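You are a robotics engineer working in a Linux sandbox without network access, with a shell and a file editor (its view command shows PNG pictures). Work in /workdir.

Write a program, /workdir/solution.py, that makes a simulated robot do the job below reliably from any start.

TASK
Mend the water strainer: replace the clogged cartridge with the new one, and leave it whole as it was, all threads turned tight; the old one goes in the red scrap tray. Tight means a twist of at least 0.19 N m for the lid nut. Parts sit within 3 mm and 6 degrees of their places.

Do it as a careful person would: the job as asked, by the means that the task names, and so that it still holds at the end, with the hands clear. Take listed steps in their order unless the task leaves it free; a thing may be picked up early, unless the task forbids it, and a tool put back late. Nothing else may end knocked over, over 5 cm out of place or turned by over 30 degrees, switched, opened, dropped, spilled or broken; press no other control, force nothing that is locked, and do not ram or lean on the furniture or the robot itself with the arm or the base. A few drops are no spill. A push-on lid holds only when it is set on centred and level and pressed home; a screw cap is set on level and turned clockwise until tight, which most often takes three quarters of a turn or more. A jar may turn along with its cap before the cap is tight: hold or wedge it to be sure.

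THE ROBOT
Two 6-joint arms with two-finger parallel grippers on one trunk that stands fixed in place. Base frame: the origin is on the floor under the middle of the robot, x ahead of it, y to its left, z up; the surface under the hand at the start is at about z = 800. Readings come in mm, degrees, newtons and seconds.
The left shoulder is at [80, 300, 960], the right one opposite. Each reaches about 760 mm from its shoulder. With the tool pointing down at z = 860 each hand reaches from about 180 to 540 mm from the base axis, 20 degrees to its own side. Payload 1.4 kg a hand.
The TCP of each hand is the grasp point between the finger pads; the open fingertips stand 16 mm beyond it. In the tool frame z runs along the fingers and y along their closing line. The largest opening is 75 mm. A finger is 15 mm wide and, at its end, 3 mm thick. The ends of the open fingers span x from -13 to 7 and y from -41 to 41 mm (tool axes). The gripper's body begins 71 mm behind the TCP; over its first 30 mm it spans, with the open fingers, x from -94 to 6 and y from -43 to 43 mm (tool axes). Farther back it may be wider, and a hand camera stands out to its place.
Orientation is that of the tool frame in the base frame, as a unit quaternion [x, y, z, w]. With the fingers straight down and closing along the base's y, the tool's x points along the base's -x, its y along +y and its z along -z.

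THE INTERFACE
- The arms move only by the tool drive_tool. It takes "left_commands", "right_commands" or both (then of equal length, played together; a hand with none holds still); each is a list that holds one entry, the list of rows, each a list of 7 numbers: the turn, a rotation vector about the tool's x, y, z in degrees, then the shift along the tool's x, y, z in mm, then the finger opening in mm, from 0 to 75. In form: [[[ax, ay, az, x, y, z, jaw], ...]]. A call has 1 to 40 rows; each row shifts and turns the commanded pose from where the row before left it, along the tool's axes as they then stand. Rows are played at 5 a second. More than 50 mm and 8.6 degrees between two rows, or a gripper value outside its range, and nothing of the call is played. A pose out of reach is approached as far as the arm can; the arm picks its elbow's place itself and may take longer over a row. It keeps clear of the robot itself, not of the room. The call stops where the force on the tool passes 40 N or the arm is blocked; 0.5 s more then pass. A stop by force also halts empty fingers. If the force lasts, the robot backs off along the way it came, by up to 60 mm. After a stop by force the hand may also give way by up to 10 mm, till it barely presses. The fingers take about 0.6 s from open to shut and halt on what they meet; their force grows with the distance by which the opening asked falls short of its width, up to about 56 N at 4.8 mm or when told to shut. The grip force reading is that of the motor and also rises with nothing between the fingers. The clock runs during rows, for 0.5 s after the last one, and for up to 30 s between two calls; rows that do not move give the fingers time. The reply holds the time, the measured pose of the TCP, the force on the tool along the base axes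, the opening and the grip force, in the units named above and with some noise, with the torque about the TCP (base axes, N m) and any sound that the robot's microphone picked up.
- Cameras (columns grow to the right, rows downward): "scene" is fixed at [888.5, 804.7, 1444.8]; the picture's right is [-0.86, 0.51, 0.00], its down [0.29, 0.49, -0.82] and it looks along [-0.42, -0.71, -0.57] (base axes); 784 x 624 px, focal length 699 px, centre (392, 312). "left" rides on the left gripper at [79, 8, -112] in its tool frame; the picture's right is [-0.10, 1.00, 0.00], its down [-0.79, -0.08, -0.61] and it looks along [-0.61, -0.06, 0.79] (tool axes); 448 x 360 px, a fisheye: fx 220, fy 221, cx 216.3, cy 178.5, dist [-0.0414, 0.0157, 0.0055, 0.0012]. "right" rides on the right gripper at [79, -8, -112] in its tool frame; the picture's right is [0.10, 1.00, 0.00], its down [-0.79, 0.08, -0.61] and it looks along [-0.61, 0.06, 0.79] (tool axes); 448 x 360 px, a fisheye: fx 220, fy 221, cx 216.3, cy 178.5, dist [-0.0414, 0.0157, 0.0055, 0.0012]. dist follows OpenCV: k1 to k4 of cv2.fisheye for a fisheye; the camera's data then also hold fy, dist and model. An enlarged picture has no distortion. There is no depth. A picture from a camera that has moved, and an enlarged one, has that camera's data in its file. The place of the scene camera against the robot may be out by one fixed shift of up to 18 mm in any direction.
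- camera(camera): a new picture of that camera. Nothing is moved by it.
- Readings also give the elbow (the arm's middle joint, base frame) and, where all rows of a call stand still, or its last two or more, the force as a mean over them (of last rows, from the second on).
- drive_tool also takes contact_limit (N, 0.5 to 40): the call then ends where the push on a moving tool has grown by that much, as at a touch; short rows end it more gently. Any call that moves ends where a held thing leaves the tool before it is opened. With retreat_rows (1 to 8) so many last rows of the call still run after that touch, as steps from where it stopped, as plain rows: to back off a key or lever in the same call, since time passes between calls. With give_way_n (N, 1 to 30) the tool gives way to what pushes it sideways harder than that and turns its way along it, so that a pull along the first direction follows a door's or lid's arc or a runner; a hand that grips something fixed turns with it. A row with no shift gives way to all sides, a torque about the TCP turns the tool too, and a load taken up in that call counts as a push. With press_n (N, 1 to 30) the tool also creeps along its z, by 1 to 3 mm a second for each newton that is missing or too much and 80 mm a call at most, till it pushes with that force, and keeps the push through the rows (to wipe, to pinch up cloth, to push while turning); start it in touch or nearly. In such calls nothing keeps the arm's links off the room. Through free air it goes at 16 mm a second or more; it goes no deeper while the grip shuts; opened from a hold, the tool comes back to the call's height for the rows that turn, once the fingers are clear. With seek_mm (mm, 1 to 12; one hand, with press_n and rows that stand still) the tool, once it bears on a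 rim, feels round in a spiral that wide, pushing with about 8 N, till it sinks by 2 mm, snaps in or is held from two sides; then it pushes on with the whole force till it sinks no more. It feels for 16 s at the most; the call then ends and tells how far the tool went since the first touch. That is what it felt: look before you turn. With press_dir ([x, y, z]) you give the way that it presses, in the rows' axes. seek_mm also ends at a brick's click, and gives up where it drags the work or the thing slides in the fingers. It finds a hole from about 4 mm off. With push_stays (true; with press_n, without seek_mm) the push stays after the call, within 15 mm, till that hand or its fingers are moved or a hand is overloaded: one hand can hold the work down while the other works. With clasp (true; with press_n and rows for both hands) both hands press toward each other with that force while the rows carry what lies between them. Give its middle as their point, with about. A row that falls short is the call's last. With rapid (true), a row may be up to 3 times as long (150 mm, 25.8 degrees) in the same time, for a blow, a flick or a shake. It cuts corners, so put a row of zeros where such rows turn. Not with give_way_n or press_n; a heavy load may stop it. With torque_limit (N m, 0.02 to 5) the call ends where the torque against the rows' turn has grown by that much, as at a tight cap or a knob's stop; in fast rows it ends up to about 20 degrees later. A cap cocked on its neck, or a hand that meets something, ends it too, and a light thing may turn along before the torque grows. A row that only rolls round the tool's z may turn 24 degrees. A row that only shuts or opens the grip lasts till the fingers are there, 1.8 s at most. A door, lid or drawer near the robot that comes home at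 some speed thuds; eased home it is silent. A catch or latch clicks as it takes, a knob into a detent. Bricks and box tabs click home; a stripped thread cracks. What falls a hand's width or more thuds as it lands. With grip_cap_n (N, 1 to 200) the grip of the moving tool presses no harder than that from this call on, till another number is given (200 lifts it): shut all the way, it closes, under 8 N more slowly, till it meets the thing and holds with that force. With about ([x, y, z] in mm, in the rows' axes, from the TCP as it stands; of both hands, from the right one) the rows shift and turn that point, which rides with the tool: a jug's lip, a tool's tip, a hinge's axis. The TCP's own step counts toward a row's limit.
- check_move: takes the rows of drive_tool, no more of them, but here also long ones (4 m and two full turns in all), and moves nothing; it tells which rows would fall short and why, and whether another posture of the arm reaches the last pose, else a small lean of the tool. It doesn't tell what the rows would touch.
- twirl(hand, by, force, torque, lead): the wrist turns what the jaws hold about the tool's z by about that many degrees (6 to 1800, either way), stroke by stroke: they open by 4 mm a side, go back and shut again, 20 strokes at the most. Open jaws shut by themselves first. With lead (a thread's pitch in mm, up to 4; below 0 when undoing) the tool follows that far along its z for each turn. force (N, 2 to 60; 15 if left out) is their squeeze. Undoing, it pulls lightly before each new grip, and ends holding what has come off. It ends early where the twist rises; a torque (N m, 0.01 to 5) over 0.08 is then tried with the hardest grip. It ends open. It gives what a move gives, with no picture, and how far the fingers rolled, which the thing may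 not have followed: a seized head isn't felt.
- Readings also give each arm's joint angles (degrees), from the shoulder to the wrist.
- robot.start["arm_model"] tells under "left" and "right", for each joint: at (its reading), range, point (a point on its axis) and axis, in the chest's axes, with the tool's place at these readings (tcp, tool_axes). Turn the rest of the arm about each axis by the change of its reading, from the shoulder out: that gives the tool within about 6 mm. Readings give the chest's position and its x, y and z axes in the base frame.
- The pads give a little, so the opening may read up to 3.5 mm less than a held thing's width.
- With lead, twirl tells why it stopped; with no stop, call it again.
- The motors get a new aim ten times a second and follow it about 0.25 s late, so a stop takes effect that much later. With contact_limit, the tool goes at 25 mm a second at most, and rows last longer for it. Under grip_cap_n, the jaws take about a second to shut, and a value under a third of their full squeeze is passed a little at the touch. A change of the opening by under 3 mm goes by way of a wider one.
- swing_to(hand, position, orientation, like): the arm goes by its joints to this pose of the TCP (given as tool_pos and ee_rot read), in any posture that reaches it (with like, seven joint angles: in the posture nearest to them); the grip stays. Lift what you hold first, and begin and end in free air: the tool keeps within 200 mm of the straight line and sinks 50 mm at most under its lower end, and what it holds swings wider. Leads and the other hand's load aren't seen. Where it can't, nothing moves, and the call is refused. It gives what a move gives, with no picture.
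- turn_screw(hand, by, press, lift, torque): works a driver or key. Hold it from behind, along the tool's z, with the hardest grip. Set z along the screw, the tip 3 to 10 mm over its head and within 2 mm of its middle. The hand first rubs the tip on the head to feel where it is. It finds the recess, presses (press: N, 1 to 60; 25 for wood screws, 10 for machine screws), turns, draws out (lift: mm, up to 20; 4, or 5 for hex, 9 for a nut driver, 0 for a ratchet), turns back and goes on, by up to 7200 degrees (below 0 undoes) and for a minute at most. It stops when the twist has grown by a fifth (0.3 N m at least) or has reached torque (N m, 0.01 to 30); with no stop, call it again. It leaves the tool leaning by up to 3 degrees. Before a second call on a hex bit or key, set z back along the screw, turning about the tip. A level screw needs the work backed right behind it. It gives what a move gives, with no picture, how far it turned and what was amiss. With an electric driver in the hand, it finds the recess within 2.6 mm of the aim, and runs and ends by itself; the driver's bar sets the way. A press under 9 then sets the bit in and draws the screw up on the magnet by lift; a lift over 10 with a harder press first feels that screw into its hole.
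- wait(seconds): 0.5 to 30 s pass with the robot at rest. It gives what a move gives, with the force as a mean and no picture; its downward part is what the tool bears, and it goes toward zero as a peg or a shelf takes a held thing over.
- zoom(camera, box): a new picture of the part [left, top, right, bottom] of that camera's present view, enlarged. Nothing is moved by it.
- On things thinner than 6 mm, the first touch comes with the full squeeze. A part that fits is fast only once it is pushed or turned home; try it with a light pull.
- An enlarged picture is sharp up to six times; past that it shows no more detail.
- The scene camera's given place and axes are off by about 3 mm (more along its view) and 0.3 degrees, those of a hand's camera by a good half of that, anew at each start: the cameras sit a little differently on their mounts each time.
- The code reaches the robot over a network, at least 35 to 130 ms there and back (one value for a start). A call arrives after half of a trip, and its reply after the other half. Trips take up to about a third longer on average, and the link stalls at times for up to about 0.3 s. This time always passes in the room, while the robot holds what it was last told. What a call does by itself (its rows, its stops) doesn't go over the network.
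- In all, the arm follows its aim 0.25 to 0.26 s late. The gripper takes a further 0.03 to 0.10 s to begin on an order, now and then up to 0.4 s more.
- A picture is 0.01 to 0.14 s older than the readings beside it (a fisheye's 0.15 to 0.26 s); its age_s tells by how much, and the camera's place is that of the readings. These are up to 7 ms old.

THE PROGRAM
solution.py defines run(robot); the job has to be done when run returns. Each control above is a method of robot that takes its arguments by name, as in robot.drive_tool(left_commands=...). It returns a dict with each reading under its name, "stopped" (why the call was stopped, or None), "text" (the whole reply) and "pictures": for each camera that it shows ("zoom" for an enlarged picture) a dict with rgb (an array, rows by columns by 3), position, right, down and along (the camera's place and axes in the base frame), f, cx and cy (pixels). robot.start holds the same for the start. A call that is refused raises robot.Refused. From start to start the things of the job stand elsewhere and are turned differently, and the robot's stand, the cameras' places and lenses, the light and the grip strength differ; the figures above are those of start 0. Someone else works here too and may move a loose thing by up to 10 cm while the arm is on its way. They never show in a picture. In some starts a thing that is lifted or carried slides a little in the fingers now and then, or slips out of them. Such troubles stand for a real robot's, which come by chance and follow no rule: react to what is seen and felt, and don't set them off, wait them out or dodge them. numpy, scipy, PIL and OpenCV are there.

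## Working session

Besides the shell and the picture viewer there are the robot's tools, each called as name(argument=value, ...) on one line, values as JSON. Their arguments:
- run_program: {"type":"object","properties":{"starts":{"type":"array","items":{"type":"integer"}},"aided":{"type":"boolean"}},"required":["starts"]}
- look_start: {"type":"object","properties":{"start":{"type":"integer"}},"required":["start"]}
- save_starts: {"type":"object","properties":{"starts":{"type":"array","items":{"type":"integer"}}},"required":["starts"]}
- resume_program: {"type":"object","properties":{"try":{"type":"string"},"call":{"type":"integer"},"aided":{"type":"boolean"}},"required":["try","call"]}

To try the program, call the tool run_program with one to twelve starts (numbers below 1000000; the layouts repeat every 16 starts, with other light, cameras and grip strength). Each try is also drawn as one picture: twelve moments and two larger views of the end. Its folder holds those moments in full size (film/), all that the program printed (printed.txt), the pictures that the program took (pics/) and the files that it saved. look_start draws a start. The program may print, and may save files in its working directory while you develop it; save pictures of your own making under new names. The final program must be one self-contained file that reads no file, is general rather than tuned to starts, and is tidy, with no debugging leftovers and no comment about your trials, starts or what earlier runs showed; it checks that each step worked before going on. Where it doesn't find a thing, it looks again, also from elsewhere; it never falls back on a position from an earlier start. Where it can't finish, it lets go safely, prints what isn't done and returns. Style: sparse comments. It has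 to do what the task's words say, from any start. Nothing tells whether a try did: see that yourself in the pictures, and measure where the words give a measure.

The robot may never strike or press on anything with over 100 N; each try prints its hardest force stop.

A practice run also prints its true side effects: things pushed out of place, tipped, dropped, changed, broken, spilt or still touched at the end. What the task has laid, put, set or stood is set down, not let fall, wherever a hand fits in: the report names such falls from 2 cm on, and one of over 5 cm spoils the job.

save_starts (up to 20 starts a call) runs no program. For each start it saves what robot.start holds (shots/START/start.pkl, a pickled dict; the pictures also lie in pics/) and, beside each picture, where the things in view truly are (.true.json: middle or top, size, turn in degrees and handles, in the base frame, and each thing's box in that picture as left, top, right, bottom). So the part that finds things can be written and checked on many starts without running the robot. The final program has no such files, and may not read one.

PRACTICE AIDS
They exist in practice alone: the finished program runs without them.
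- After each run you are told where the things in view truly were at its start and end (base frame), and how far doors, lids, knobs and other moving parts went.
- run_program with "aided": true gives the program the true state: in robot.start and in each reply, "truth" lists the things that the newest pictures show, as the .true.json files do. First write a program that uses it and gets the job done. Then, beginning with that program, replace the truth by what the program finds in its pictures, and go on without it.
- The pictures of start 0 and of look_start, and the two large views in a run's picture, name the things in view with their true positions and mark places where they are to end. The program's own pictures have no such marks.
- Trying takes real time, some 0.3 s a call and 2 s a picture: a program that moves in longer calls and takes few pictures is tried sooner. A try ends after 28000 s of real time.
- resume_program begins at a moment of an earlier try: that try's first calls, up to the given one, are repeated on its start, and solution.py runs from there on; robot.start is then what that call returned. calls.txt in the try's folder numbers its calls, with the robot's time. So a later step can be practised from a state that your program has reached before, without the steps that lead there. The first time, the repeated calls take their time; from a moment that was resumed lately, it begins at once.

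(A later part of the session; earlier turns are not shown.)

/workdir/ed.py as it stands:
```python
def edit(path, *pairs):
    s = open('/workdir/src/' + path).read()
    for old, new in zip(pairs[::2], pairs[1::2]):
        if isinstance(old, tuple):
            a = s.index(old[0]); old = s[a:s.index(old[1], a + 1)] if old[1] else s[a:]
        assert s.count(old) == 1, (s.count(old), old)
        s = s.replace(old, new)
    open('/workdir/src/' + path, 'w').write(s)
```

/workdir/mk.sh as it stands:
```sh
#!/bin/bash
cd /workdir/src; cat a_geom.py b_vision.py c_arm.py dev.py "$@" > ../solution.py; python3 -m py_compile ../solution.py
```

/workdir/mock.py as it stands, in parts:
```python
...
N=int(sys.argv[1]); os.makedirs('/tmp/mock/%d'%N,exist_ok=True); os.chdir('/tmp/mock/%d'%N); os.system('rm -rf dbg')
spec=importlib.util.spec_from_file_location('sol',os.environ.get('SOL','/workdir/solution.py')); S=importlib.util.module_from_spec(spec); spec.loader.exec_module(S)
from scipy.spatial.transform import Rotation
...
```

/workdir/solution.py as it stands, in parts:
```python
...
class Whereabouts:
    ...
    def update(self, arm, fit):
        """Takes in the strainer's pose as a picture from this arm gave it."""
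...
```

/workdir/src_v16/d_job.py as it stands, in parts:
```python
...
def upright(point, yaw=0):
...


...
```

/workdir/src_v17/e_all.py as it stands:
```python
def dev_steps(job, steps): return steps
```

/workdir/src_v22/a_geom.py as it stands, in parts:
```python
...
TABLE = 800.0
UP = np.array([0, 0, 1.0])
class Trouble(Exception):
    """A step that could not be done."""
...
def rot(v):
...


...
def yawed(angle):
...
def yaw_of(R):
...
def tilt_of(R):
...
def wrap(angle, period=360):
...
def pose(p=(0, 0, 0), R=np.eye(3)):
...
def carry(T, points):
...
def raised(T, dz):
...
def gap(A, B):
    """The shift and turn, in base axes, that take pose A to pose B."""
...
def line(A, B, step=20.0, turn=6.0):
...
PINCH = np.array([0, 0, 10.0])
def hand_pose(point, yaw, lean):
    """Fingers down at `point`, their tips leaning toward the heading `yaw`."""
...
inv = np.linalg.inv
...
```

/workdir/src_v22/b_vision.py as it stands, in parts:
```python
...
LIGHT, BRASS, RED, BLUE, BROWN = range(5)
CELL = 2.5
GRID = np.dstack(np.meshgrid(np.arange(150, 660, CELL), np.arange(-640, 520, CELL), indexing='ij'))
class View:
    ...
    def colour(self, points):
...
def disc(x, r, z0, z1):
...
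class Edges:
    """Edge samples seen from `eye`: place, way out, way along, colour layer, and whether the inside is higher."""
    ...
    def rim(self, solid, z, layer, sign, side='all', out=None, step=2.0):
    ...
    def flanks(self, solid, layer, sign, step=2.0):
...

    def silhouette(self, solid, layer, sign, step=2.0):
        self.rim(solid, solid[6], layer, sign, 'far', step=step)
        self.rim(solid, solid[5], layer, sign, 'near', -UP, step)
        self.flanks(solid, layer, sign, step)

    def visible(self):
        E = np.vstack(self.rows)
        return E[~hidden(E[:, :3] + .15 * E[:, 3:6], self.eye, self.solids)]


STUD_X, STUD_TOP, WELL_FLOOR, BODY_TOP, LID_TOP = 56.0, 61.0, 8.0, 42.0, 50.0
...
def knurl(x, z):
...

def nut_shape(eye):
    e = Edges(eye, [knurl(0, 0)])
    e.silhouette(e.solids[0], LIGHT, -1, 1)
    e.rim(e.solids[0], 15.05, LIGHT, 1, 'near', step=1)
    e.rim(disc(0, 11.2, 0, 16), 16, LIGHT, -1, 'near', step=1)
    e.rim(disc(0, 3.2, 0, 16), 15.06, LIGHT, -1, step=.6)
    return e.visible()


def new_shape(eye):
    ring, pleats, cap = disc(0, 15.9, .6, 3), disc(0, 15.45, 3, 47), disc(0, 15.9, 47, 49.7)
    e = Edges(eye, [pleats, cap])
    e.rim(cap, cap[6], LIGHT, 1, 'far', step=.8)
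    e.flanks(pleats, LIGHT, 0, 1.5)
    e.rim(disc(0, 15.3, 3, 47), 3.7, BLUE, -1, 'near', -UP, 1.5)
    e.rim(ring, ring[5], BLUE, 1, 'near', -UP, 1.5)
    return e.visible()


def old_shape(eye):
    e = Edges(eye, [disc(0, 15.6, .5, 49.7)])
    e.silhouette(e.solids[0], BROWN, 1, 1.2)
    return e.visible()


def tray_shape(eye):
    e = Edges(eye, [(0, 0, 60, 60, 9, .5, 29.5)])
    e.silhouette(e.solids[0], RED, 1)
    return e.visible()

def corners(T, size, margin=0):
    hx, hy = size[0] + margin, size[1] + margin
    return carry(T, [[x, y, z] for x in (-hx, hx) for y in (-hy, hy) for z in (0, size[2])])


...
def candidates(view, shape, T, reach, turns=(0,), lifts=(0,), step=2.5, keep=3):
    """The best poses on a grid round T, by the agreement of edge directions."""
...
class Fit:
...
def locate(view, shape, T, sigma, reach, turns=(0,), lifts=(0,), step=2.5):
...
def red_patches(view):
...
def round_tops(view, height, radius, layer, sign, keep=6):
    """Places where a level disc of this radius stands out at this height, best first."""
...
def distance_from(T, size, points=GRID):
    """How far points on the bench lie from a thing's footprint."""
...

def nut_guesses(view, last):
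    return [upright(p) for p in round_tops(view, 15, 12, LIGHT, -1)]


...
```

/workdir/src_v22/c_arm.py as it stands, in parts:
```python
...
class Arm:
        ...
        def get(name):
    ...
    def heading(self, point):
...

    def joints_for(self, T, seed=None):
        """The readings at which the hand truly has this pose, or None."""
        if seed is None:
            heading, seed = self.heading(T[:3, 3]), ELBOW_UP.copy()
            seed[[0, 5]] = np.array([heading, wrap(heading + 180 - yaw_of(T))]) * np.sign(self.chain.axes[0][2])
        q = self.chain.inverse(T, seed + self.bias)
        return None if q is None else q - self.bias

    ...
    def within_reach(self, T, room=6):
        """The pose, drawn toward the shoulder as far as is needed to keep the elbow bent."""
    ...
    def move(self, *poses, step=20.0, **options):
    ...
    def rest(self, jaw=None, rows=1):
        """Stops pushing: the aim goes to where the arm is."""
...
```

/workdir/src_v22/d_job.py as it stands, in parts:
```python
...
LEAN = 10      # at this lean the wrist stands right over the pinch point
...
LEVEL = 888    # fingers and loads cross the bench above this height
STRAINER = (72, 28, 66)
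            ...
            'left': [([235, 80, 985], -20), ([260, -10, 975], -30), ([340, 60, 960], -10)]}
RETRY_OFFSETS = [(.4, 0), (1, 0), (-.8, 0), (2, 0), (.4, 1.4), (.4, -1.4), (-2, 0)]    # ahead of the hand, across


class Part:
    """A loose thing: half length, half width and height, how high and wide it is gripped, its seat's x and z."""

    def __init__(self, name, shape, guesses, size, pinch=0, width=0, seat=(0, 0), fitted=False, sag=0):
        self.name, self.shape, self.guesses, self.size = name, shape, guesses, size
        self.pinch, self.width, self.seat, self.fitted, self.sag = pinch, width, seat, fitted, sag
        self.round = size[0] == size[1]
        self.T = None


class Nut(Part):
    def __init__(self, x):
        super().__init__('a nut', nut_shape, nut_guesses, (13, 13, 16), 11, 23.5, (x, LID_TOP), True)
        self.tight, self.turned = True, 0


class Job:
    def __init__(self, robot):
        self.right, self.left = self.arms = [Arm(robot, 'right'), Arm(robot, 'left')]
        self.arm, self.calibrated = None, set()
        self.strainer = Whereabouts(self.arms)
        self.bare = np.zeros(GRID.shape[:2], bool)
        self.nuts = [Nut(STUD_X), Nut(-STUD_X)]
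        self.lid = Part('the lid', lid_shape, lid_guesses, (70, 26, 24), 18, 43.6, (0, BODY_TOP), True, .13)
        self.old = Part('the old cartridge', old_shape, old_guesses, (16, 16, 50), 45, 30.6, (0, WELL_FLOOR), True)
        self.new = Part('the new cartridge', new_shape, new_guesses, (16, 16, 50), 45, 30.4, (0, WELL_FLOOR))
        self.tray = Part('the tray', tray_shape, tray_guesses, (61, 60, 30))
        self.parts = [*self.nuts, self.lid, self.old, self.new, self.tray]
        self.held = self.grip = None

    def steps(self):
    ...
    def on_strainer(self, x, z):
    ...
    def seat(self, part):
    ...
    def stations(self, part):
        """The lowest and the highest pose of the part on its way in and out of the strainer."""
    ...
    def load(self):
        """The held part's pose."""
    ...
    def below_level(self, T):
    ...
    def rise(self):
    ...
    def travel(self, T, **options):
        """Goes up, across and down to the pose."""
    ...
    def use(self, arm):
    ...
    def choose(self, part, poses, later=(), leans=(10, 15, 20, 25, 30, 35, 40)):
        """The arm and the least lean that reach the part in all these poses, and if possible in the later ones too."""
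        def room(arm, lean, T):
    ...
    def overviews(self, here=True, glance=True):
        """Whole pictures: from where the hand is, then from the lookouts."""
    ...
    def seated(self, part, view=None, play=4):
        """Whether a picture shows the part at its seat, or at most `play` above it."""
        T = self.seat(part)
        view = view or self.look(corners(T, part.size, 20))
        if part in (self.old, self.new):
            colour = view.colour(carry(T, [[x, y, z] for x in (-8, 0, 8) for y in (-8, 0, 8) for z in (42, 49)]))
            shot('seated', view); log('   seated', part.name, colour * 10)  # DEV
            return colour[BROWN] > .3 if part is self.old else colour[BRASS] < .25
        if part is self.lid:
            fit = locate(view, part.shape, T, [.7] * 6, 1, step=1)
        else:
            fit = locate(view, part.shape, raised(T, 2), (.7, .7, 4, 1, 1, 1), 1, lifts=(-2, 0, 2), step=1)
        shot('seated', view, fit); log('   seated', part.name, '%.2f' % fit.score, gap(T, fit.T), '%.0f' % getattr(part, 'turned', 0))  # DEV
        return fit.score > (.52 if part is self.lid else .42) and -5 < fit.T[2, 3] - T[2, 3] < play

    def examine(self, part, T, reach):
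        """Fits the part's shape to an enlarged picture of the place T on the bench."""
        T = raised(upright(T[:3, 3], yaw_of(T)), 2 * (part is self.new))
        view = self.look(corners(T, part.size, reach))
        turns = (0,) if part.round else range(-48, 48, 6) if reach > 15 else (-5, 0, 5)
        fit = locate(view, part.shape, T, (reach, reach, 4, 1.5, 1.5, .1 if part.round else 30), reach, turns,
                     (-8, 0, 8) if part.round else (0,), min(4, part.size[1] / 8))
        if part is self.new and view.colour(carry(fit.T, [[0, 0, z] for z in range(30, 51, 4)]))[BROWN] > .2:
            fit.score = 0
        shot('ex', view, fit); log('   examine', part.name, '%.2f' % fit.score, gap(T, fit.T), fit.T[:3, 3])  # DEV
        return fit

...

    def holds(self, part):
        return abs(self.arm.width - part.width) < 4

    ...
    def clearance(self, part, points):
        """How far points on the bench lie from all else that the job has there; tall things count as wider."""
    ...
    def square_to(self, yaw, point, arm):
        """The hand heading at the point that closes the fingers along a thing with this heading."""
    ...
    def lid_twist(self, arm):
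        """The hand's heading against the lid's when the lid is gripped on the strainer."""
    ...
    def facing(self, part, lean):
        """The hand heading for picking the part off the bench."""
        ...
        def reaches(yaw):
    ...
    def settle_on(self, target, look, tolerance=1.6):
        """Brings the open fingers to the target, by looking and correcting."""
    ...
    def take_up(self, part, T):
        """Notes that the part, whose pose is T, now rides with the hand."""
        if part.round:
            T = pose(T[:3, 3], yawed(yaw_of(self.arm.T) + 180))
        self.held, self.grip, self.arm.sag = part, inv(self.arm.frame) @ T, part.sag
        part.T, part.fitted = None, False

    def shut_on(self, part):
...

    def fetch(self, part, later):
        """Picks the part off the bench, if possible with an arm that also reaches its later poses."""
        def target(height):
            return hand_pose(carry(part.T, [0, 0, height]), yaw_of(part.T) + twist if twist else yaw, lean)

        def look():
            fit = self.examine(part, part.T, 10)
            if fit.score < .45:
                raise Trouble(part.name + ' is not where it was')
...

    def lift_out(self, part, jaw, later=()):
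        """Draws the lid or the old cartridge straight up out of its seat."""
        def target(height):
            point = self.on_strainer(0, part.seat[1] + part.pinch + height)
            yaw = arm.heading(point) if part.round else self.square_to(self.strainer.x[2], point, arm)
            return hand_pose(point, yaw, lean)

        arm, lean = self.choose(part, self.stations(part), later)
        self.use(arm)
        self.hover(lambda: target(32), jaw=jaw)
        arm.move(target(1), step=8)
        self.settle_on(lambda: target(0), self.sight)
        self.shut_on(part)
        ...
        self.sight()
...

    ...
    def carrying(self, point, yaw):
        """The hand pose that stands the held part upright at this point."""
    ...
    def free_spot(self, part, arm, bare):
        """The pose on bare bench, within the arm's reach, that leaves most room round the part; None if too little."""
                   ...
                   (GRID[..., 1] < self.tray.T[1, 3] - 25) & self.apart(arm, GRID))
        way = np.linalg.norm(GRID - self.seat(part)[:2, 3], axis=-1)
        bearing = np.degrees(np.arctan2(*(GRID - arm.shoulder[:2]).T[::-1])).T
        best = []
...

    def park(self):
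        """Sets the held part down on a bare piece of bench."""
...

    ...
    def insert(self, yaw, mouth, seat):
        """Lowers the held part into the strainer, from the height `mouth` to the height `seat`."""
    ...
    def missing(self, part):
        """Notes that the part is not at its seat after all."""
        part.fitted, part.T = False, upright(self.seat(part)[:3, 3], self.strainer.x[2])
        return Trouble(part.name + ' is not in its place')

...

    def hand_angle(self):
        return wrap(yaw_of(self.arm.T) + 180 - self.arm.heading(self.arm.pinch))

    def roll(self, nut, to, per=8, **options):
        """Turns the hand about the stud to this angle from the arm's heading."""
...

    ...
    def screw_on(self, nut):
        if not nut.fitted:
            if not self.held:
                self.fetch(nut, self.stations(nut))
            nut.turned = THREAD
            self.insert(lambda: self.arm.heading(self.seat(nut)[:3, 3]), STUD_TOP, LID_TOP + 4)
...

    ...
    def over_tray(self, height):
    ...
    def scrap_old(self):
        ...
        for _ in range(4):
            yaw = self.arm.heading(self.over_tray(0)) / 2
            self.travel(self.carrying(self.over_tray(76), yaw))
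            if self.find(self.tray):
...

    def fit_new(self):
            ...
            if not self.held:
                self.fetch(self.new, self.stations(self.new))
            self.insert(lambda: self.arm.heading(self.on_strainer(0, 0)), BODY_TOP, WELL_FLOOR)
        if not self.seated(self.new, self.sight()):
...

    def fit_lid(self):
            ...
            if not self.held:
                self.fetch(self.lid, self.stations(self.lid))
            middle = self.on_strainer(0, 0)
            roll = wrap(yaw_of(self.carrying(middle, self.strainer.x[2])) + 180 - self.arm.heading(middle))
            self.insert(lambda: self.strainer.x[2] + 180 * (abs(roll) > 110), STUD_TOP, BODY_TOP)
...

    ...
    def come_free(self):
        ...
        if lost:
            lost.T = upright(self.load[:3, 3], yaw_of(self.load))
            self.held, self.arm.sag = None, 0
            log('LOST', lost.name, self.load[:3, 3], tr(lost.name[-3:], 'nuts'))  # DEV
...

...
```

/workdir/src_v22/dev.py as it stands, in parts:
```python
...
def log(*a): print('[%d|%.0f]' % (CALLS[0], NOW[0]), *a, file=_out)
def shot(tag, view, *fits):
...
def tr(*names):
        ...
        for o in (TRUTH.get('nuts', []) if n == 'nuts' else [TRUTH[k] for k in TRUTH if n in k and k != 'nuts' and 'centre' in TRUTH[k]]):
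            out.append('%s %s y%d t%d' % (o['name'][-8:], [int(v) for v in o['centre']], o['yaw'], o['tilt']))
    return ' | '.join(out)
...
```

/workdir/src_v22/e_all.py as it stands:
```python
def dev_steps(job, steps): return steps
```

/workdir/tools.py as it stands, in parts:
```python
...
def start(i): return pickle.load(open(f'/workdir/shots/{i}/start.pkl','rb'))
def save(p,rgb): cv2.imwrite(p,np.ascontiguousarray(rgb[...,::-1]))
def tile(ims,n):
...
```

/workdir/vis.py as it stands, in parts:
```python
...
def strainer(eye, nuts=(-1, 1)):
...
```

```bash
cd /workdir && cat > /tmp/p1.py <<'E'
import sys; sys.path.insert(0,'/workdir')
from ed import edit
edit('b_vision.py',
("    def silhouette(self, solid, layer, sign, step=2.0):", "    def visible(self):"),
'''    def end(self, solid, way, layer, sign, step=2.0):
        """The part of the outline that the solid's top (way 1) or foot (way -1) makes."""
        z = solid[6] if way > 0 else solid[5]
        if (self.eye[2] - z) * way > 0:
            self.rim(solid, z, layer, sign, 'far', step=step)
        else:
            self.rim(solid, z, layer, sign, 'near', way * UP, step)

    def silhouette(self, solid, layer, sign, step=2.0):
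        for way in (1, -1):
            self.end(solid, way, layer, sign, step)
        self.flanks(solid, layer, sign, step)

''',
("def nut_shape(eye):", "def old_shape(eye):"),
'''def nut_shape(eye):
    slope = (eye[2] - 10.5) / np.hypot(*eye[:2])
    way = 1 if slope > 0 else -1
    grip, neck = knurl(0, .45 - .45 * way), disc(0, 6, 0, 5)
    e = Edges(eye, [grip, neck])
    e.silhouette(grip, LIGHT, -1, 1)
    if abs(slope) > .25:
        e.rim(grip, 10.5 + 4.55 * way, LIGHT, 1, 'near', step=1)
        e.rim(disc(0, 11.2, 0, 16), 10.5 + 5.5 * way, LIGHT, -1, 'near', step=1)
    if abs(slope) > .5:
        e.rim(disc(0, 3.2, 0, 16), 15.06 if way > 0 else -.05, LIGHT, -1, step=.6)
    else:
        e.end(neck, -1, LIGHT, -1, .6)
        e.flanks(neck, LIGHT, -1, .6)
    return e.visible()


def new_shape(eye):
    ring, pleats, cap = disc(0, 15.9, .6, 3), disc(0, 15.45, 3, 47), disc(0, 15.9, 47, 49.7)
    e = Edges(eye, [pleats, cap])
    e.end(cap, 1, LIGHT, 1, .8)
    e.flanks(pleats, LIGHT, 0, 1.5)
    e.rim(disc(0, 15.3, 3, 47) if eye[2] > 3 else ring, 3.7, BLUE, -1, 'near', -UP, 1.5)
    e.end(ring, -1, BLUE, 1, 1.5)
    return e.visible()


''',
"def corners(T, size, margin=0):",
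'''def posed(shape, T):
    """The shape set at the pose T."""
    def edges(eye):
        E = shape(carry(inv(T), eye))
        return np.c_[carry(T, E[:, :3]), E[:, 3:6] @ T[:3, :3].T, E[:, 6:9] @ T[:3, :3].T, E[:, 9:]]
    return edges


def corners(T, size, margin=0):''',
("def nut_guesses(view, last):", None),
'''def nut_guesses(view, last, level):
    return [raised(upright(p), level) for p in round_tops(view, level + 15, 12, LIGHT, -1)]


def cartridge_guesses(layer):
    def guesses(view, last, level):
        standing = round_tops(view, level + 50.5, 16, layer, 1, 4)
        lying = round_tops(view, level + 16, 19, layer, 1, 0 if last is None else 4)
        return [raised(upright(p), level) for p in standing + lying]
    return guesses


def tray_guesses(view, last, level):
    return [upright(p) for p in red_patches(view)]


def lid_guesses(view, last, level):
    T = upright(last[:3, 3], yaw_of(last))
    if not level:
        return candidates(view, lid_shape, T, 125, range(-90, 90, 12), step=5)
    tilts = [(0, 0, 0), (20, 0, 0), (-20, 0, 0), (0, 15, 0), (0, -15, 0)]
    fits = [locate(view, lid_shape, raised(T, level) @ pose(R=rot(tilt)), (40, 40, 20, 12, 12, 20), 52, range(-30, 31, 10),
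                   (-18, 0, 18), 4) for tilt in tilts]
    return [fit.T for fit in sorted(fits, key=lambda fit: -fit.score)[:2]]
''')

edit('d_job.py',
"RETRY_OFFSETS =",
'''TIP, QUARTER = 42, 80    # a fallen part is gripped at this lean and turned by this much
HULL = ([[x, y, z] for x, z in [(50, -70), (96, -99), (110, -117)] for y in (-30, 0, 30)] +
        [[x, y, z] for x, z in [(-50, -40), (-94, -71), (-94, -130)] for y in (-45, 0, 45)])
RETRY_OFFSETS =''',
("class Part:", "class Job:"),
'''class Part:
    """A loose thing: half length, half width and height, how high and wide it is gripped, its seat's x and z."""

    def __init__(self, name, shape, guesses, size, pinch=0, width=0, seat=(0, 0), fitted=False, sag=0, tilts=(0,)):
        self.name, self.guesses, self.standing = name, guesses, (shape, size, pinch)
        self.width, self.seat, self.fitted, self.sag, self.tilts = width, seat, fitted, sag, tilts
        self.T, self.upset = None, False
        self.lay(0)

    def lay(self, tilt):
        """Takes the part to rest at this tilt; its pose T stays a level one, at the ground under its waist."""
        shape, size, pinch = self.standing
        R = rot([tilt, 0, 0])
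        waist = R @ UP * min(pinch, 25)
        box = corners(pose(-waist, R), size)
        drop = -box[:, 2].min()
        self.tilt, self.stance = tilt, pose(UP * drop - waist, R)
        self.shape, self.size = posed(shape, self.stance), (*np.abs(box[:, :2]).max(0), np.ptp(box[:, 2]))
        self.pinch = max(9, drop) if tilt else pinch
        self.round = size[0] == size[1] and tilt % 180 == 0


class Nut(Part):
    def __init__(self, x):
        super().__init__('a nut', nut_shape, nut_guesses, (13, 13, 16), 11, 23.5, (x, LID_TOP), True,
                         tilts=(0, 40, 90, 180))
        self.tight, self.turned = True, 0


''',
("        self.old = Part(", "        self.tray = Part("),
'''        self.old = Part('the old cartridge', old_shape, cartridge_guesses(BROWN), (16, 16, 50), 45, 30.6,
                        (0, WELL_FLOOR), True, tilts=(0, 90))
        self.new = Part('the new cartridge', new_shape, cartridge_guesses(LIGHT), (16, 16, 50), 45, 30.4,
                        (0, WELL_FLOOR), tilts=(0, 90, 180))
''',
("    def examine(self, part, T, reach):", "    def holds(self, part):"),
'''    def examine(self, part, T, reach, tilts):
        """Fits the part, at the best of these tilts, to an enlarged picture of the place T."""
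        perched = T[2, 3] > TABLE + 14 or tilt_of(T) > 8
        if not perched:
            T = raised(upright(T[:3, 3], yaw_of(T)), 2 * (part is self.new))
        view = self.look(corners(T, part.size, reach + 8 * (len(tilts) > 1)))
        slant = 8 if perched and part is self.lid else 1.5
        fits, kept = [], part.tilt
        for tilt in tilts:
            part.lay(tilt)
            turns = range(-48, 48, 6) if reach > 15 else (-5, 0, 5)
            if tilt and len(tilts) > 1:
                turns = range(-180, 180, 15)
            fit = locate(view, part.shape, T, (reach, reach, 4 + 3 * perched, slant, slant, .1 if part.round else 30), reach,
                         (0,) if part.round else turns, (-8, 0, 8) if part.round else (0,), min(4, part.size[0] / 8))
            axis = carry(fit.T @ part.stance, [[0, 0, z] for z in range(30, 51, 4)])
            if part is self.new and view.colour(axis)[BROWN] > .2:
                fit.score = 0
            fit.tilt = tilt
            fits.append(fit)
        part.lay(kept)
        fit = max(fits, key=lambda fit: fit.score + .02 * (fit.tilt == kept))
        shot('ex', view, fit); log('   examine', part.name, fit.tilt, ' '.join('%.2f' % f.score for f in fits), gap(T, fit.T), fit.T[:3, 3], '%.0f' % yaw_of(fit.T), *[tr(part.name[-3:], 'nuts' * (part in self.nuts))] * (len(fits) > 1))  # DEV
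        return fit

    def guesses(self, part, overview):
        """The likeliest places of the part in a whole picture: on the bench, and after a fall on the strainer."""
        yield from part.guesses(overview, part.T, 0)[:8 if part.upset else 4]
        if part.upset:
            for T in part.guesses(overview, part.T, LID_TOP if self.lid.fitted else BODY_TOP):
                if distance_from(self.strainer.T, STRAINER[:2], T[:2, 3]) < part.size[1]:
                    yield T

    def spot(self, part, overview):
        others = [self.seat(nut) if nut.fitted else nut.T for nut in self.nuts if nut is not part]
        fits = []
        for T in self.guesses(part, overview):
            if all(S is None or np.linalg.norm(gap(T, S)[:2]) > 18 for S in others):
                fits.append(self.examine(part, T, 16, part.tilts if part.upset else (0,)))
                if fits[-1].score > .62:
                    break
        best = max(fits, key=lambda fit: fit.score, default=None)
        if best and best.score > .52:
            part.T = best.T
            part.lay(best.tilt)
            return True
        return False

    def find(self, part):
        """Looks where the part was, then all round; tells whether it still lay as it had."""
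        if part.T is not None:
            fit = self.examine(part, part.T, 14, part.tilts if part.upset else (0,))
            if fit.score > .5:
                same = fit.tilt == part.tilt and (not fit.tilt or part.round or abs(gap(part.T, fit.T)[5]) < 30)
                part.T = fit.T
                part.lay(fit.tilt)
                return same
        for arm in [self.arm] + [a for a in self.arms if a is not self.arm and not self.held]:
            self.use(arm)
            if any(self.spot(part, overview) for overview in self.overviews()):
                log('FOUND', part.name, part.tilt, part.T[:3, 3], '%.0f' % yaw_of(part.T), tr(part.name[-3:], 'nuts'))  # DEV
                return False
        part.upset = True
        raise Trouble(part.name + ' is not to be seen')

''',
'''        if part is self.lid:
            kept = yaw_of(part.T) + self.lid_twist(arm)
            return kept if reaches(kept) else self.square_to(yaw_of(part.T), point, arm)
''',
'''        if part is self.lid and reaches(yaw_of(part.T) + self.lid_twist(arm)):
            return yaw_of(part.T) + self.lid_twist(arm)
        if not part.round:
            return self.square_to(yaw_of(part.T), point, arm)
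''',
("    def fetch(self, part, later):", "    def lift_out("),
'''    def elbow_room(self, bare, part):
        """For each cell, how far off anything stands on the bench; the air before its near edge is free."""
        rows = bare.sum(1)
        free = bare | ~np.maximum.accumulate(rows > .4 * rows.max())[:, None]
        return np.minimum(cv2.distanceTransform(free.astype(np.uint8), cv2.DIST_L2, 5) * CELL, self.clearance(part, GRID))

    def can_lean(self, T, room):
        """Whether the arm reaches this pose, with the low parts of the hand over free bench."""
        hull = carry(T, HULL)
        cells = np.clip((hull[hull[:, 2] < TABLE + 75, :2] - GRID[0, 0]) / CELL, 0, np.array(room.shape) - 1).astype(int)
        return (room[tuple(cells.T)] > 8).all() and all(self.arm.room(self.arm.joints_for(raised(T, dz))) > 8 for dz in (0, 75))

    def tipping(self, part, T, room):
        """The hand heading from which a fallen part at T can be gripped for a quarter turn, or None."""
        point = carry(T, [0, 0, part.pinch])
        yaws = self.arm.heading(point) + np.array([0, 25, -25, 50, -50]) if part.round else [yaw_of(T) + 90]
        return next((yaw for yaw in yaws if self.can_lean(hand_pose(point, yaw, TIP), room)), None)

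    def pick(self, part, later):
        """Picks the part up as it lies, if possible with an arm that also reaches its later poses."""
        def target(height):
            if part.round:
                return hand_pose(carry(part.T, [0, 0, height]), yaw, lean)
            return part.T @ hand_pose([0, 0, height], twist, lean)

        def look():
            fit = self.examine(part, part.T, 10, [part.tilt])
            if fit.score < .45:
                raise Trouble(part.name + ' is not where it was')
            part.T = fit.T

        if part.T is None:
            self.find(part)
        for _ in range(6):
            arm, lean = self.choose(part, [part.T, raised(part.T, 30)], later)
            self.use(arm)
            yaw = None
            if part.tilt and part is not self.old and part.T[2, 3] < TABLE + 14:
                yaw = self.tipping(part, part.T, self.elbow_room(self.bare, part))
            yaw, lean = (self.facing(part, lean), lean) if yaw is None else (yaw, TIP)
            twist = yaw - yaw_of(part.T)
            log('pick', part.name, part.tilt, lean, '%.0f' % wrap(yaw - arm.heading(part.T[:3, 3])))  # DEV
            self.travel(target(max(LEVEL - part.T[2, 3], part.size[2] + 30)), jaw=part.width + 26)
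            if self.find(part):
                arm.move(arm.within_reach(target(part.size[2] + 20), 2), step=12)
                if self.find(part):
                    break
        else:
            raise Trouble(part.name + ' is not where it was')
        arm.move(target(part.pinch + 1), step=8)
        self.settle_on(lambda: target(part.pinch), look)
        self.shut_on(part)
        T = part.T if tilt_of(part.T) > 5 else pose(part.T[:3, 3], yawed(yaw_of(part.T)))
        if lean == TIP:
            T = pose(T[:3, 3], yawed(yaw - 90 if part.round else yaw_of(T))) @ part.stance
            part.lay(max(5, part.tilt - QUARTER))
            T = T @ inv(part.stance)
        self.take_up(part, T)
        self.rise()

    def fetch(self, part, later):
        """Picks the part up; one that has fallen over is first stood up again, a quarter turn at a time."""
        for _ in range(8):
            if not self.held:
                self.pick(part, later)
            if not part.tilt or part is self.old:
                return
            self.park()
            self.find(part)
        raise Trouble(part.name + ' cannot be stood up')

''',
"        part.T, part.fitted = None, False\n",
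"        part.T, part.fitted, part.upset = None, False, part.tilt != 0\n",
'''        way = np.linalg.norm(GRID - self.seat(part)[:2, 3], axis=-1)
''',
'''        if part.tilt:
            return self.turning_spot(part, allowed & (clear > max(part.size) + 8), self.elbow_room(bare, part))
        way = np.linalg.norm(GRID - self.seat(part)[:2, 3], axis=-1)
''',
"    def park(self):",
'''    def turning_spot(self, part, allowed, room):
        """A pose at which the hand can lay a fallen part down, and if possible grip it for its next quarter turn."""
        points = GRID[::8, ::8][allowed[::8, ::8]]
        points = sorted(points, key=lambda p: np.linalg.norm(p - [340, self.arm.shoulder[1] / 3]))
        for ahead in (part.tilt > 20, False):
            for point in points:
                for turn in sorted(range(-175, 180, 10), key=abs):
                    T = upright(point, self.arm.heading(point) - 90 + turn)
                    if (self.can_lean(self.carrying(T[:3, 3], yaw_of(T)), room) and
                            not (ahead and self.tipping(part, T, room) is None)):
                        log('spot', part.name, part.tilt, T[:2, 3], turn, ahead)  # DEV
                        return T

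    def park(self):''',
'''            if not self.held:
                self.fetch(nut, self.stations(nut))
''', '''            self.fetch(nut, self.stations(nut))
''',
'''            if not self.held:
                self.fetch(self.new, self.stations(self.new))
''', '''            self.fetch(self.new, self.stations(self.new))
''',
'''            if not self.held:
                self.fetch(self.lid, self.stations(self.lid))
''', '''            self.fetch(self.lid, self.stations(self.lid))
''',
"        part.fitted, part.T = False, upright(self.seat(part)[:3, 3], self.strainer.x[2])\n",
"        part.fitted, part.upset, part.T = False, True, upright(self.seat(part)[:3, 3], self.strainer.x[2])\n",
"            lost.T = upright(self.load[:3, 3], yaw_of(self.load))\n",
"            lost.T, lost.upset = upright(self.load[:3, 3], yaw_of(self.load)), True\n",
)
E
python3 /tmp/p1.py && ./mk.sh d_job.py e_all.py && grep -n "carrying(self.over_tray\|set_down(self.over" src/d_job.py
```

```text
808:            self.travel(self.carrying(self.over_tray(76), yaw))
810:                self.set_down(self.over_tray(3), yaw)
```

```bash
cd /workdir && cat > /tmp/p2.py <<'E'
import sys; sys.path.insert(0,'/workdir')
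from ed import edit
edit('d_job.py',
"            yaw = self.arm.heading(self.over_tray(0)) / 2\n",
"            yaw = self.arm.heading(self.over_tray(0)) / 2 + yaw_of(self.load) - yaw_of(self.arm.T) - 180\n",
"            lost.T, lost.upset = upright(self.load[:3, 3], yaw_of(self.load)), True\n",
"            lost.T, lost.upset = upright(self.load[:3, 3], yaw_of(self.load)), True\n            lost.lay(0)\n",
)
E
python3 /tmp/p2.py; cat > src/e_x6.py <<'E'

def dev_steps(job, steps):
    job.forced = False
    plain = job.examine
    FAKE = os.environ.get('FAKE')
    def examine(part, T, reach, tilts):
        if FAKE and part is not job.tray and part.T is not None:
            f = Fit(T, .9, None); f.tilt = part.tilt if job.forced else {5: 0, 10: 0, 100: 90}.get(part.tilt, part.tilt); return f
        return plain(part, T, reach, [part.tilt] if job.forced else tilts)
    job.examine = examine
    if FAKE: job.holds = lambda part: True; job.check_hold = lambda: None
    def state(part): return tr('new c') if part is job.new else tr('nuts')
    def once(f):
        def g():
            if not done: done.append(1); f()
        done = []
        return g
    def tumble(part, n):
        def f():
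            job.find(part); job.forced = True; part.lay(360)
            try:
                for k in range(n + 2):
                    if part.tilt <= 360 - 90 * n: break
                    job.pick(part, ()); job.park(); part.lay(round(part.tilt / 90) * 90)
                    job.find(part); log('TUMBLED', part.tilt, state(part))
            finally:
                job.forced = False; part.upset = True
                if not job.held:
                    if FAKE and part.tilt == 270: part.T = part.T @ pose(R=yawed(180))
                    part.lay(360 - part.tilt if FAKE else 0)
        return once(f)
    def drop(part, where, lean):
        def f():
            job.fetch(part, job.stations(part)); arm = job.arm
            p = where(); job.travel(hand_pose(p, arm.heading(p), lean)); arm.rest(60, 3); arm.rest(rows=5)
            raise Trouble('let fall')
        return once(f)
    def restore(part):
        def f():
            job.fetch(part, job.stations(part)); job.park(); job.find(part); log('RESTORED', part.tilt, state(part))
        return f
    def free(part, z):
        def f():
            T = job.free_spot(part, job.arm, job.bare); return T[:3, 3] + UP * z
        return f
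    nut, new = job.nuts[0], job.new
    out = steps[:2] + [('tumble new', tumble(new, 1)), ('restore new', restore(new)), steps[2],
            ('tumble nut', tumble(nut, 2)), ('restore nut', restore(nut))]
    if not FAKE:
        out += [('drop nut on lid', drop(nut, lambda: job.on_strainer(36, 85), 10)), ('restore nut', restore(nut)),
            ('drop new', drop(new, free(new, 95), 55)), ('restore new', restore(new))]
    return out
E
./mk.sh d_job.py e_x6.py && time FAKE=1 python3 mock.py 9 | tail -n 12; grep -E "=====|TROUBLE|TUMBLED|RESTORED|pick|spot|set " /tmp/mock/9/out.txt | cut -c1-200
```

```text
FALL 1 15.750658402409272
The strainer is mended.
9 t 372 calls 199 leaflet 99 {-1: [-1, 0.0]} {'lid': [0.0, 0.0, 42.0], 'old': [171.0, -56.0, 8.0], 'new': [184.0, -86.0, 0.0], 1: [164.0, -376.0, 0.0], -1: [-56.0, 0.0, 50.0]} troubles 1
[0|0] ===== raise the hands
[2|4] ===== find the parts
[25|19] spot the lid [ 370.  -357.5] -31 58
[25|19] ===== tumble new
[25|19] pick the new cartridge 360 10 0
[30|30] spot the new cartridge 360 [ 330. -440.] -5 True
[32|33] spot the new cartridge 360 [ 330. -440.] -5 True
[33|37] set [ 330.1 -440.   800.1] [ 330. -440.  800.] [0 0 0]
[37|42] TUMBLED 360 
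[37|42] pick the new cartridge 360 42 0
[42|52] spot the new cartridge 280 [ 310. -420.] -125 False
[44|58] spot the new cartridge 280 [ 310. -420.] -125 False
[45|61] set [ 310.  -420.1  800.1] [ 310. -420.  800.] [0 0 0]
[49|66] TUMBLED 270 
[49|66] ===== restore new
[49|66] pick the new cartridge 90 10 55
[54|81] spot the new cartridge 90 [ 290. -400.] -15 True
[56|85] spot the new cartridge 90 [ 290. -400.] -15 True
[57|88] set [ 290.  -399.9  800. ] [ 290. -400.  800.] [0 0 0]
[61|93] pick the new cartridge 90 42 -15
[66|103] spot the new cartridge 10 [ 330. -440.] -135 False
[68|109] spot the new cartridge 10 [ 330. -440.] -135 False
[69|112] set [ 330.  -440.1  800. ] [ 330. -440.  800.] [0 0 0]
[73|117] pick the new cartridge 0 10 0
[78|130] spot the new cartridge [287.5 -32.5] -31 41
[80|135] spot the new cartridge [287.5 -32.5] -31 41
[81|138] set [287.5 -32.5 800. ] [287.5 -32.5 800. ] [0 0 0]
[85|143] RESTORED 0 
[85|143] ===== take off the first nut
[134|244] spot a nut [ 452.5 -305. ] -31 44
[136|250] spot a nut [ 452.5 -305. ] -31 44
[140|259] set [ 454.2 -305.   804. ] [ 452.5 -305.   800. ] [0 0 0]
[144|264] ===== tumble nut
[144|264] pick a nut 360 10 0
[149|273] spot a nut 360 [ 290. -380.] -5 True
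[151|276] spot a nut 360 [ 290. -380.] -5 True
[152|279] set [ 290.  -380.   800.2] [ 290. -380.  800.] [0 0 0]
[156|284] TUMBLED 360 
[156|284] pick a nut 360 42 25
[161|294] spot a nut 280 [ 310. -400.] -125 False
[163|301] spot a nut 280 [ 310. -400.] -125 False
[164|304] set [ 310. -400.  800.] [ 310. -400.  800.] [0 0 0]
[168|310] TUMBLED 270 
[168|310] pick a nut 270 10 55
[168|310] TROUBLE Trouble('a pose is out of reach') route:628 < move:684 < travel:988 < pick:1307 < f:1790 < g:1781
[173|318] ===== restore nut
[173|318] pick a nut 90 42 55
[178|329] spot a nut 10 [ 290. -380.] -115 False
[180|336] spot a nut 10 [ 290. -380.] -115 False
[181|339] set [ 290. -380.  800.] [ 290. -380.  800.] [0 0 0]
[185|344] pick a nut 0 10 30
[190|358] spot a nut [ 452.5 -305. ] -31 44
[192|361] spot a nut [ 452.5 -305. ] -31 44
[193|364] set [ 452.5 -305.   800. ] [ 452.5 -305.   800. ] [0 0 0]
[197|369] RESTORED 0 
real	1m45.795s
user	1m43.440s
sys	0m1.065s
```

```bash
cd /workdir && cat > /tmp/p3.py <<'E'
import sys; sys.path.insert(0,'/workdir')
from ed import edit
edit('d_job.py',
'''        self.rise()
        lack = self.below_level(T)
''',
'''        self.rise()
        if abs(self.arm.angle(T) - self.arm.angle(self.arm.T)) > 140:
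            self.arm.move(self.arm.within_reach(hand_pose(self.arm.pinch, self.arm.heading(self.arm.pinch), LEAN)), still=0)
        lack = self.below_level(T)
''',
('    def hand_angle(self):','    def roll('),
'''    def hand_angle(self):
        return self.arm.angle(self.arm.T)

''',
"roll = wrap(yaw_of(self.carrying(middle, self.strainer.x[2])) + 180 - self.arm.heading(middle))",
"roll = self.arm.angle(self.carrying(middle, self.strainer.x[2]))",
"range(-175, 180, 10)","range(-180, 180, 10)",
"joints_for(raised(T, dz))) > 8","joints_for(raised(T, dz))) > 13",
)
edit('c_arm.py',
"    def joints_for(self, T, seed=None):",
'''    def angle(self, T):
        """How far a hand at this pose is turned from the arm's heading."""
        return wrap(yaw_of(T) + 180 - self.heading(carry(T, PINCH)))

    def joints_for(self, T, seed=None):''')
E
python3 /tmp/p3.py; sed -i "s/(\[int(v) for v in o\['centre'\]\], o\['yaw'\], o\['tilt'\]))$/&/; s/\[int(v) for v in o\['centre'\]\], o\['yaw'\], o\['tilt'\]))/[int(v) for v in o['centre']], o.get('yaw', 0), o.get('tilt', 0)))/" src/dev.py; grep -n "o.get" src/dev.py | cut -c1-80; ./mk.sh d_job.py e_x6.py && time FAKE=1 python3 mock.py 4 | tail -n 2; grep -E "=====|TROUBLE|TUMBLED|RESTORED|pick|spot" /tmp/mock/4/out.txt | cut -c1-200
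```

```text
36:            out.append('%s %s y%d t%d' % (o['name'][-8:], [int(v) for v in o[
While clearing away: there is no room on the bench for the new cartridge
4 t 159 calls 174 leaflet 99 {1: [1, 0.0], -1: [-1, 0.0]} {'lid': [-0.0, 0.0, 42.0], 'old': [196.0, 116.0, 8.0], 'new': [-36.0, -158.0, 0.0], 1: [56.0, 0.0, 50.0], -1: [-56.0, 0.0, 50.0]} troubles 8
[0|0] ===== raise the hands
[2|3] ===== find the parts
[19|18] spot the lid [ 337.5 -155. ] -118 56
[19|18] ===== tumble new
[19|18] pick the new cartridge 360 42 -25
[37|39] TROUBLE Trouble('there is no room on the bench for the new cartridge') park:1442 < f:1796 < g:1787
[39|39] ===== restore new
[52|50] TROUBLE Trouble('there is no room on the bench for the new cartridge') park:1442 < fetch:1338 < f:1812
[67|61] TROUBLE Trouble('there is no room on the bench for the new cartridge') park:1442 < fetch:1338 < f:1812
[82|72] TROUBLE Trouble('there is no room on the bench for the new cartridge') park:1442 < fetch:1338 < f:1812
[97|84] TROUBLE Trouble('there is no room on the bench for the new cartridge') park:1442 < recover:1729
[112|95] TROUBLE Trouble('there is no room on the bench for the new cartridge') park:1442 < fetch:1338 < f:1812
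[127|107] TROUBLE Trouble('there is no room on the bench for the new cartridge') park:1442 < recover:1729
[142|118] TROUBLE Trouble('there is no room on the bench for the new cartridge') park:1442 < fetch:1338 < f:1812
real	3m42.585s
user	3m39.925s
sys	0m1.925s
```

```bash
cd /workdir && python3 - <<'E'
import glob,cv2,numpy as np
from tools import *
ims=[]
for s in (3,16,11,12,9,23,13,18,20,22,26,30):
    f=sorted(glob.glob(f'runs/022_start{s}/dbg/*map.jpg'))[-1]
    im=cv2.imread(f)[...,::-1].copy()
    for x in (200,300,400,500): cv2.line(im,(0,int((660-x)/2.5)),(464,int((660-x)/2.5)),(255,0,0),1)
    for y in (-300,0,300): cv2.line(im,(int((520-y)/2.5),0),(int((520-y)/2.5),204),(255,0,0),1)
    cv2.putText(im,str(s),(5,18),0,.6,(255,255,0),2); ims.append(np.pad(im,((3,3),(3,3),(0,0)),constant_values=200))
save('v/a.png',tile(ims,3))
E
```

```text
(no output)
```

View /workdir/v/a.png

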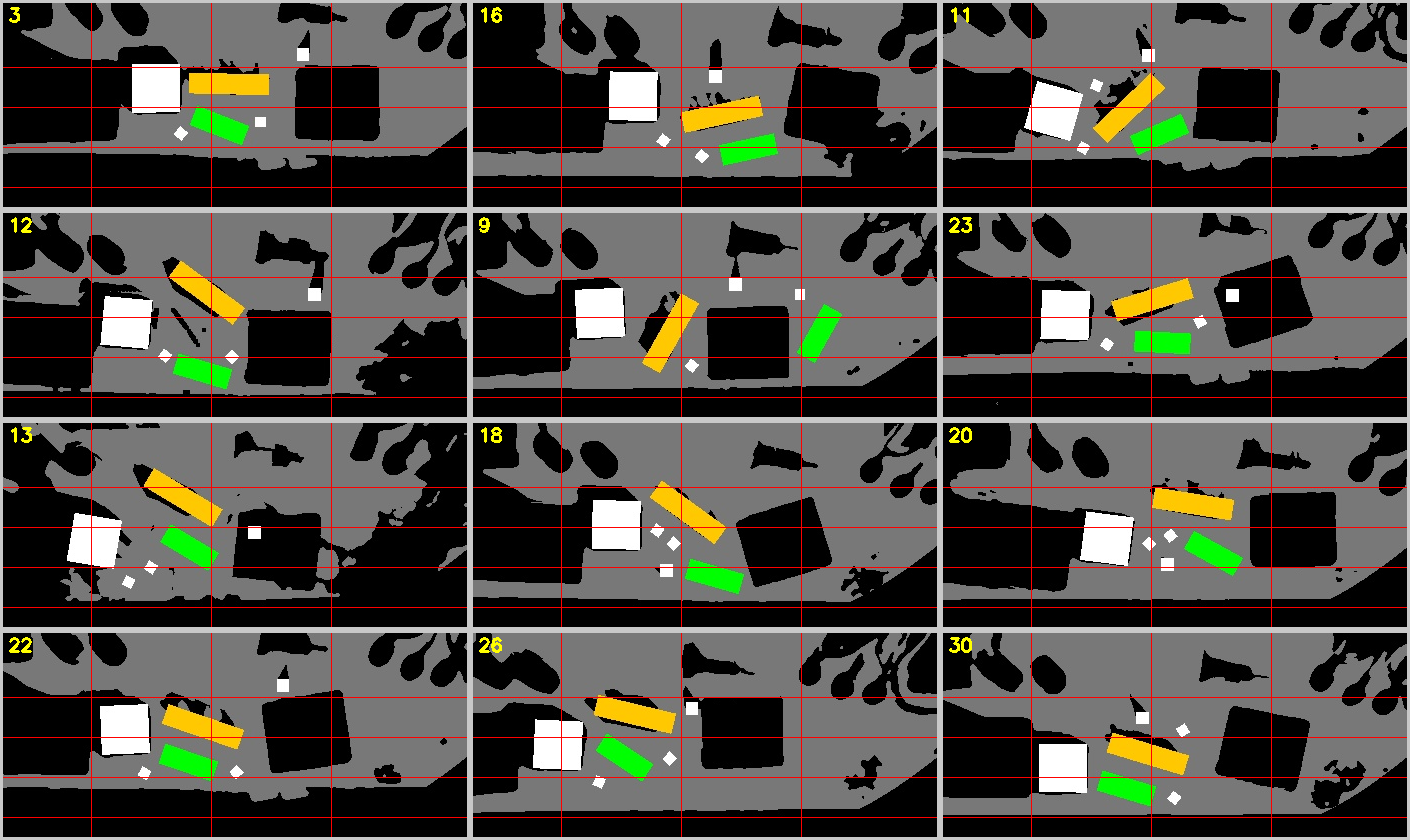

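View /workdir/runs/022_start20/film/06_219s.png

```text
The path /workdir/runs/022_start20/film/06_219s.png does not exist. Please provide a valid path.
```

```bash
cd /workdir && ./mk.sh d_job.py e_all.py && cat > t33.py <<'E'
import sys,glob,os,importlib.util,re,time
os.makedirs('/tmp/w',exist_ok=True); os.chdir('/tmp/w'); sys.path.insert(0,'/workdir')
from tools import start,truth,tile,save
spec=importlib.util.spec_from_file_location('sol','/workdir/solution.py'); S=importlib.util.module_from_spec(spec); spec.loader.exec_module(S)
globals().update({k:v for k,v in S.__dict__.items() if not k.startswith('__') and k not in('start','truth')})
class R: pass
ims=[]
for s in (3,16,11,12,9,23,13,18,20,22,26,30):
    r=R(); r.start=start(s); job=Job(r); txt=open(f'/workdir/runs/022_start{s}/out.txt').read()
    f=sorted(glob.glob(f'/workdir/runs/022_start{s}/dbg/*map.jpg'))[0]
    im=cv2.imread(f)[::-1,::-1,::-1].astype(int); job.bare=((np.abs(im-120).max(-1)<50)|((im[...,1]>200)&(im[...,0]<80)))
    job.bare=cv2.morphologyEx(job.bare.astype(np.uint8),cv2.MORPH_CLOSE,np.ones((3,3)))>0
    num=lambda t:[float(v) for v in re.findall(r'-?\d+\.?\d*',t)]
    v=num(re.search(r'survey (.*)',txt).group(1)); job.tray.T=upright(v[:2]); job.strainer.x=np.array(v[6:9])
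    lid=num(re.findall(r'spot the lid (.*)',txt)[-1]); job.lid.T=upright(lid[:2],lid[2])
    nuts=[num(t) for t in re.findall(r'spot a nut (.*)',txt)]; job.nuts[0].T=upright(nuts[0]); job.nuts[1].T=upright(nuts[-1])
    part=job.new; room=job.elbow_room(job.bare,part); out=np.dstack([np.uint8(room>8)*120]*3); res=[]
    for arm,col in ((job.right,(255,0,0)),(job.left,(0,200,255))):
        job.arm=arm; part.lay(10); job.grip=inv(hand_pose([0,0,25],90,-38)); job.held=part
        ok=[]
        def ts(part,allowed,room):
            for p in GRID[::8,::8][allowed[::8,::8]]:
                good=[t for t in (80,-80,90,-90,100,-100,110,-110,120,-120) if job.can_lean(job.carrying([*p,800],arm.heading(p)-90+t),room)]
                c=((p-GRID[0,0])/CELL).astype(int); cv2.circle(out,(int(c[1]),int(c[0])),2 if good else 1,col if good else (255,255,255),-1); ok.append(len(good))
        job.turning_spot=ts; job.free_spot(part,arm,job.bare); res.append((len(ok),sum(o>0 for o in ok)))
    print(s,res); out=out[::-1,::-1].copy(); cv2.putText(out,str(s),(5,18),0,.6,(255,255,0),2); ims.append(np.pad(out,((3,3),(3,3),(0,0)),constant_values=200))
save('/workdir/v/a.png',tile(ims,3))
E
time python3 t33.py; ls runs/022_start20/film
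```

```text
3 [(26, 14), (0, 0)]
16 [(0, 0), (0, 0)]
11 [(21, 14), (0, 0)]
12 [(8, 1), (0, 0)]
9 [(25, 9), (0, 0)]
23 [(32, 23), (0, 0)]
13 [(4, 0), (0, 0)]
18 [(22, 22), (0, 0)]
20 [(11, 0), (0, 0)]
22 [(23, 22), (0, 0)]
26 [(36, 21), (0, 0)]
30 [(6, 3), (0, 0)]
00_0s.png
01_26s.png
02_70s.png
03_99s.png
04_124s.png
05_164s.png
06_238s.png
07_296s.png
08_368s.png
09_458s.png
10_641s.png
11_737s.png
real	0m8.567s
user	0m8.432s
sys	0m0.159s
```

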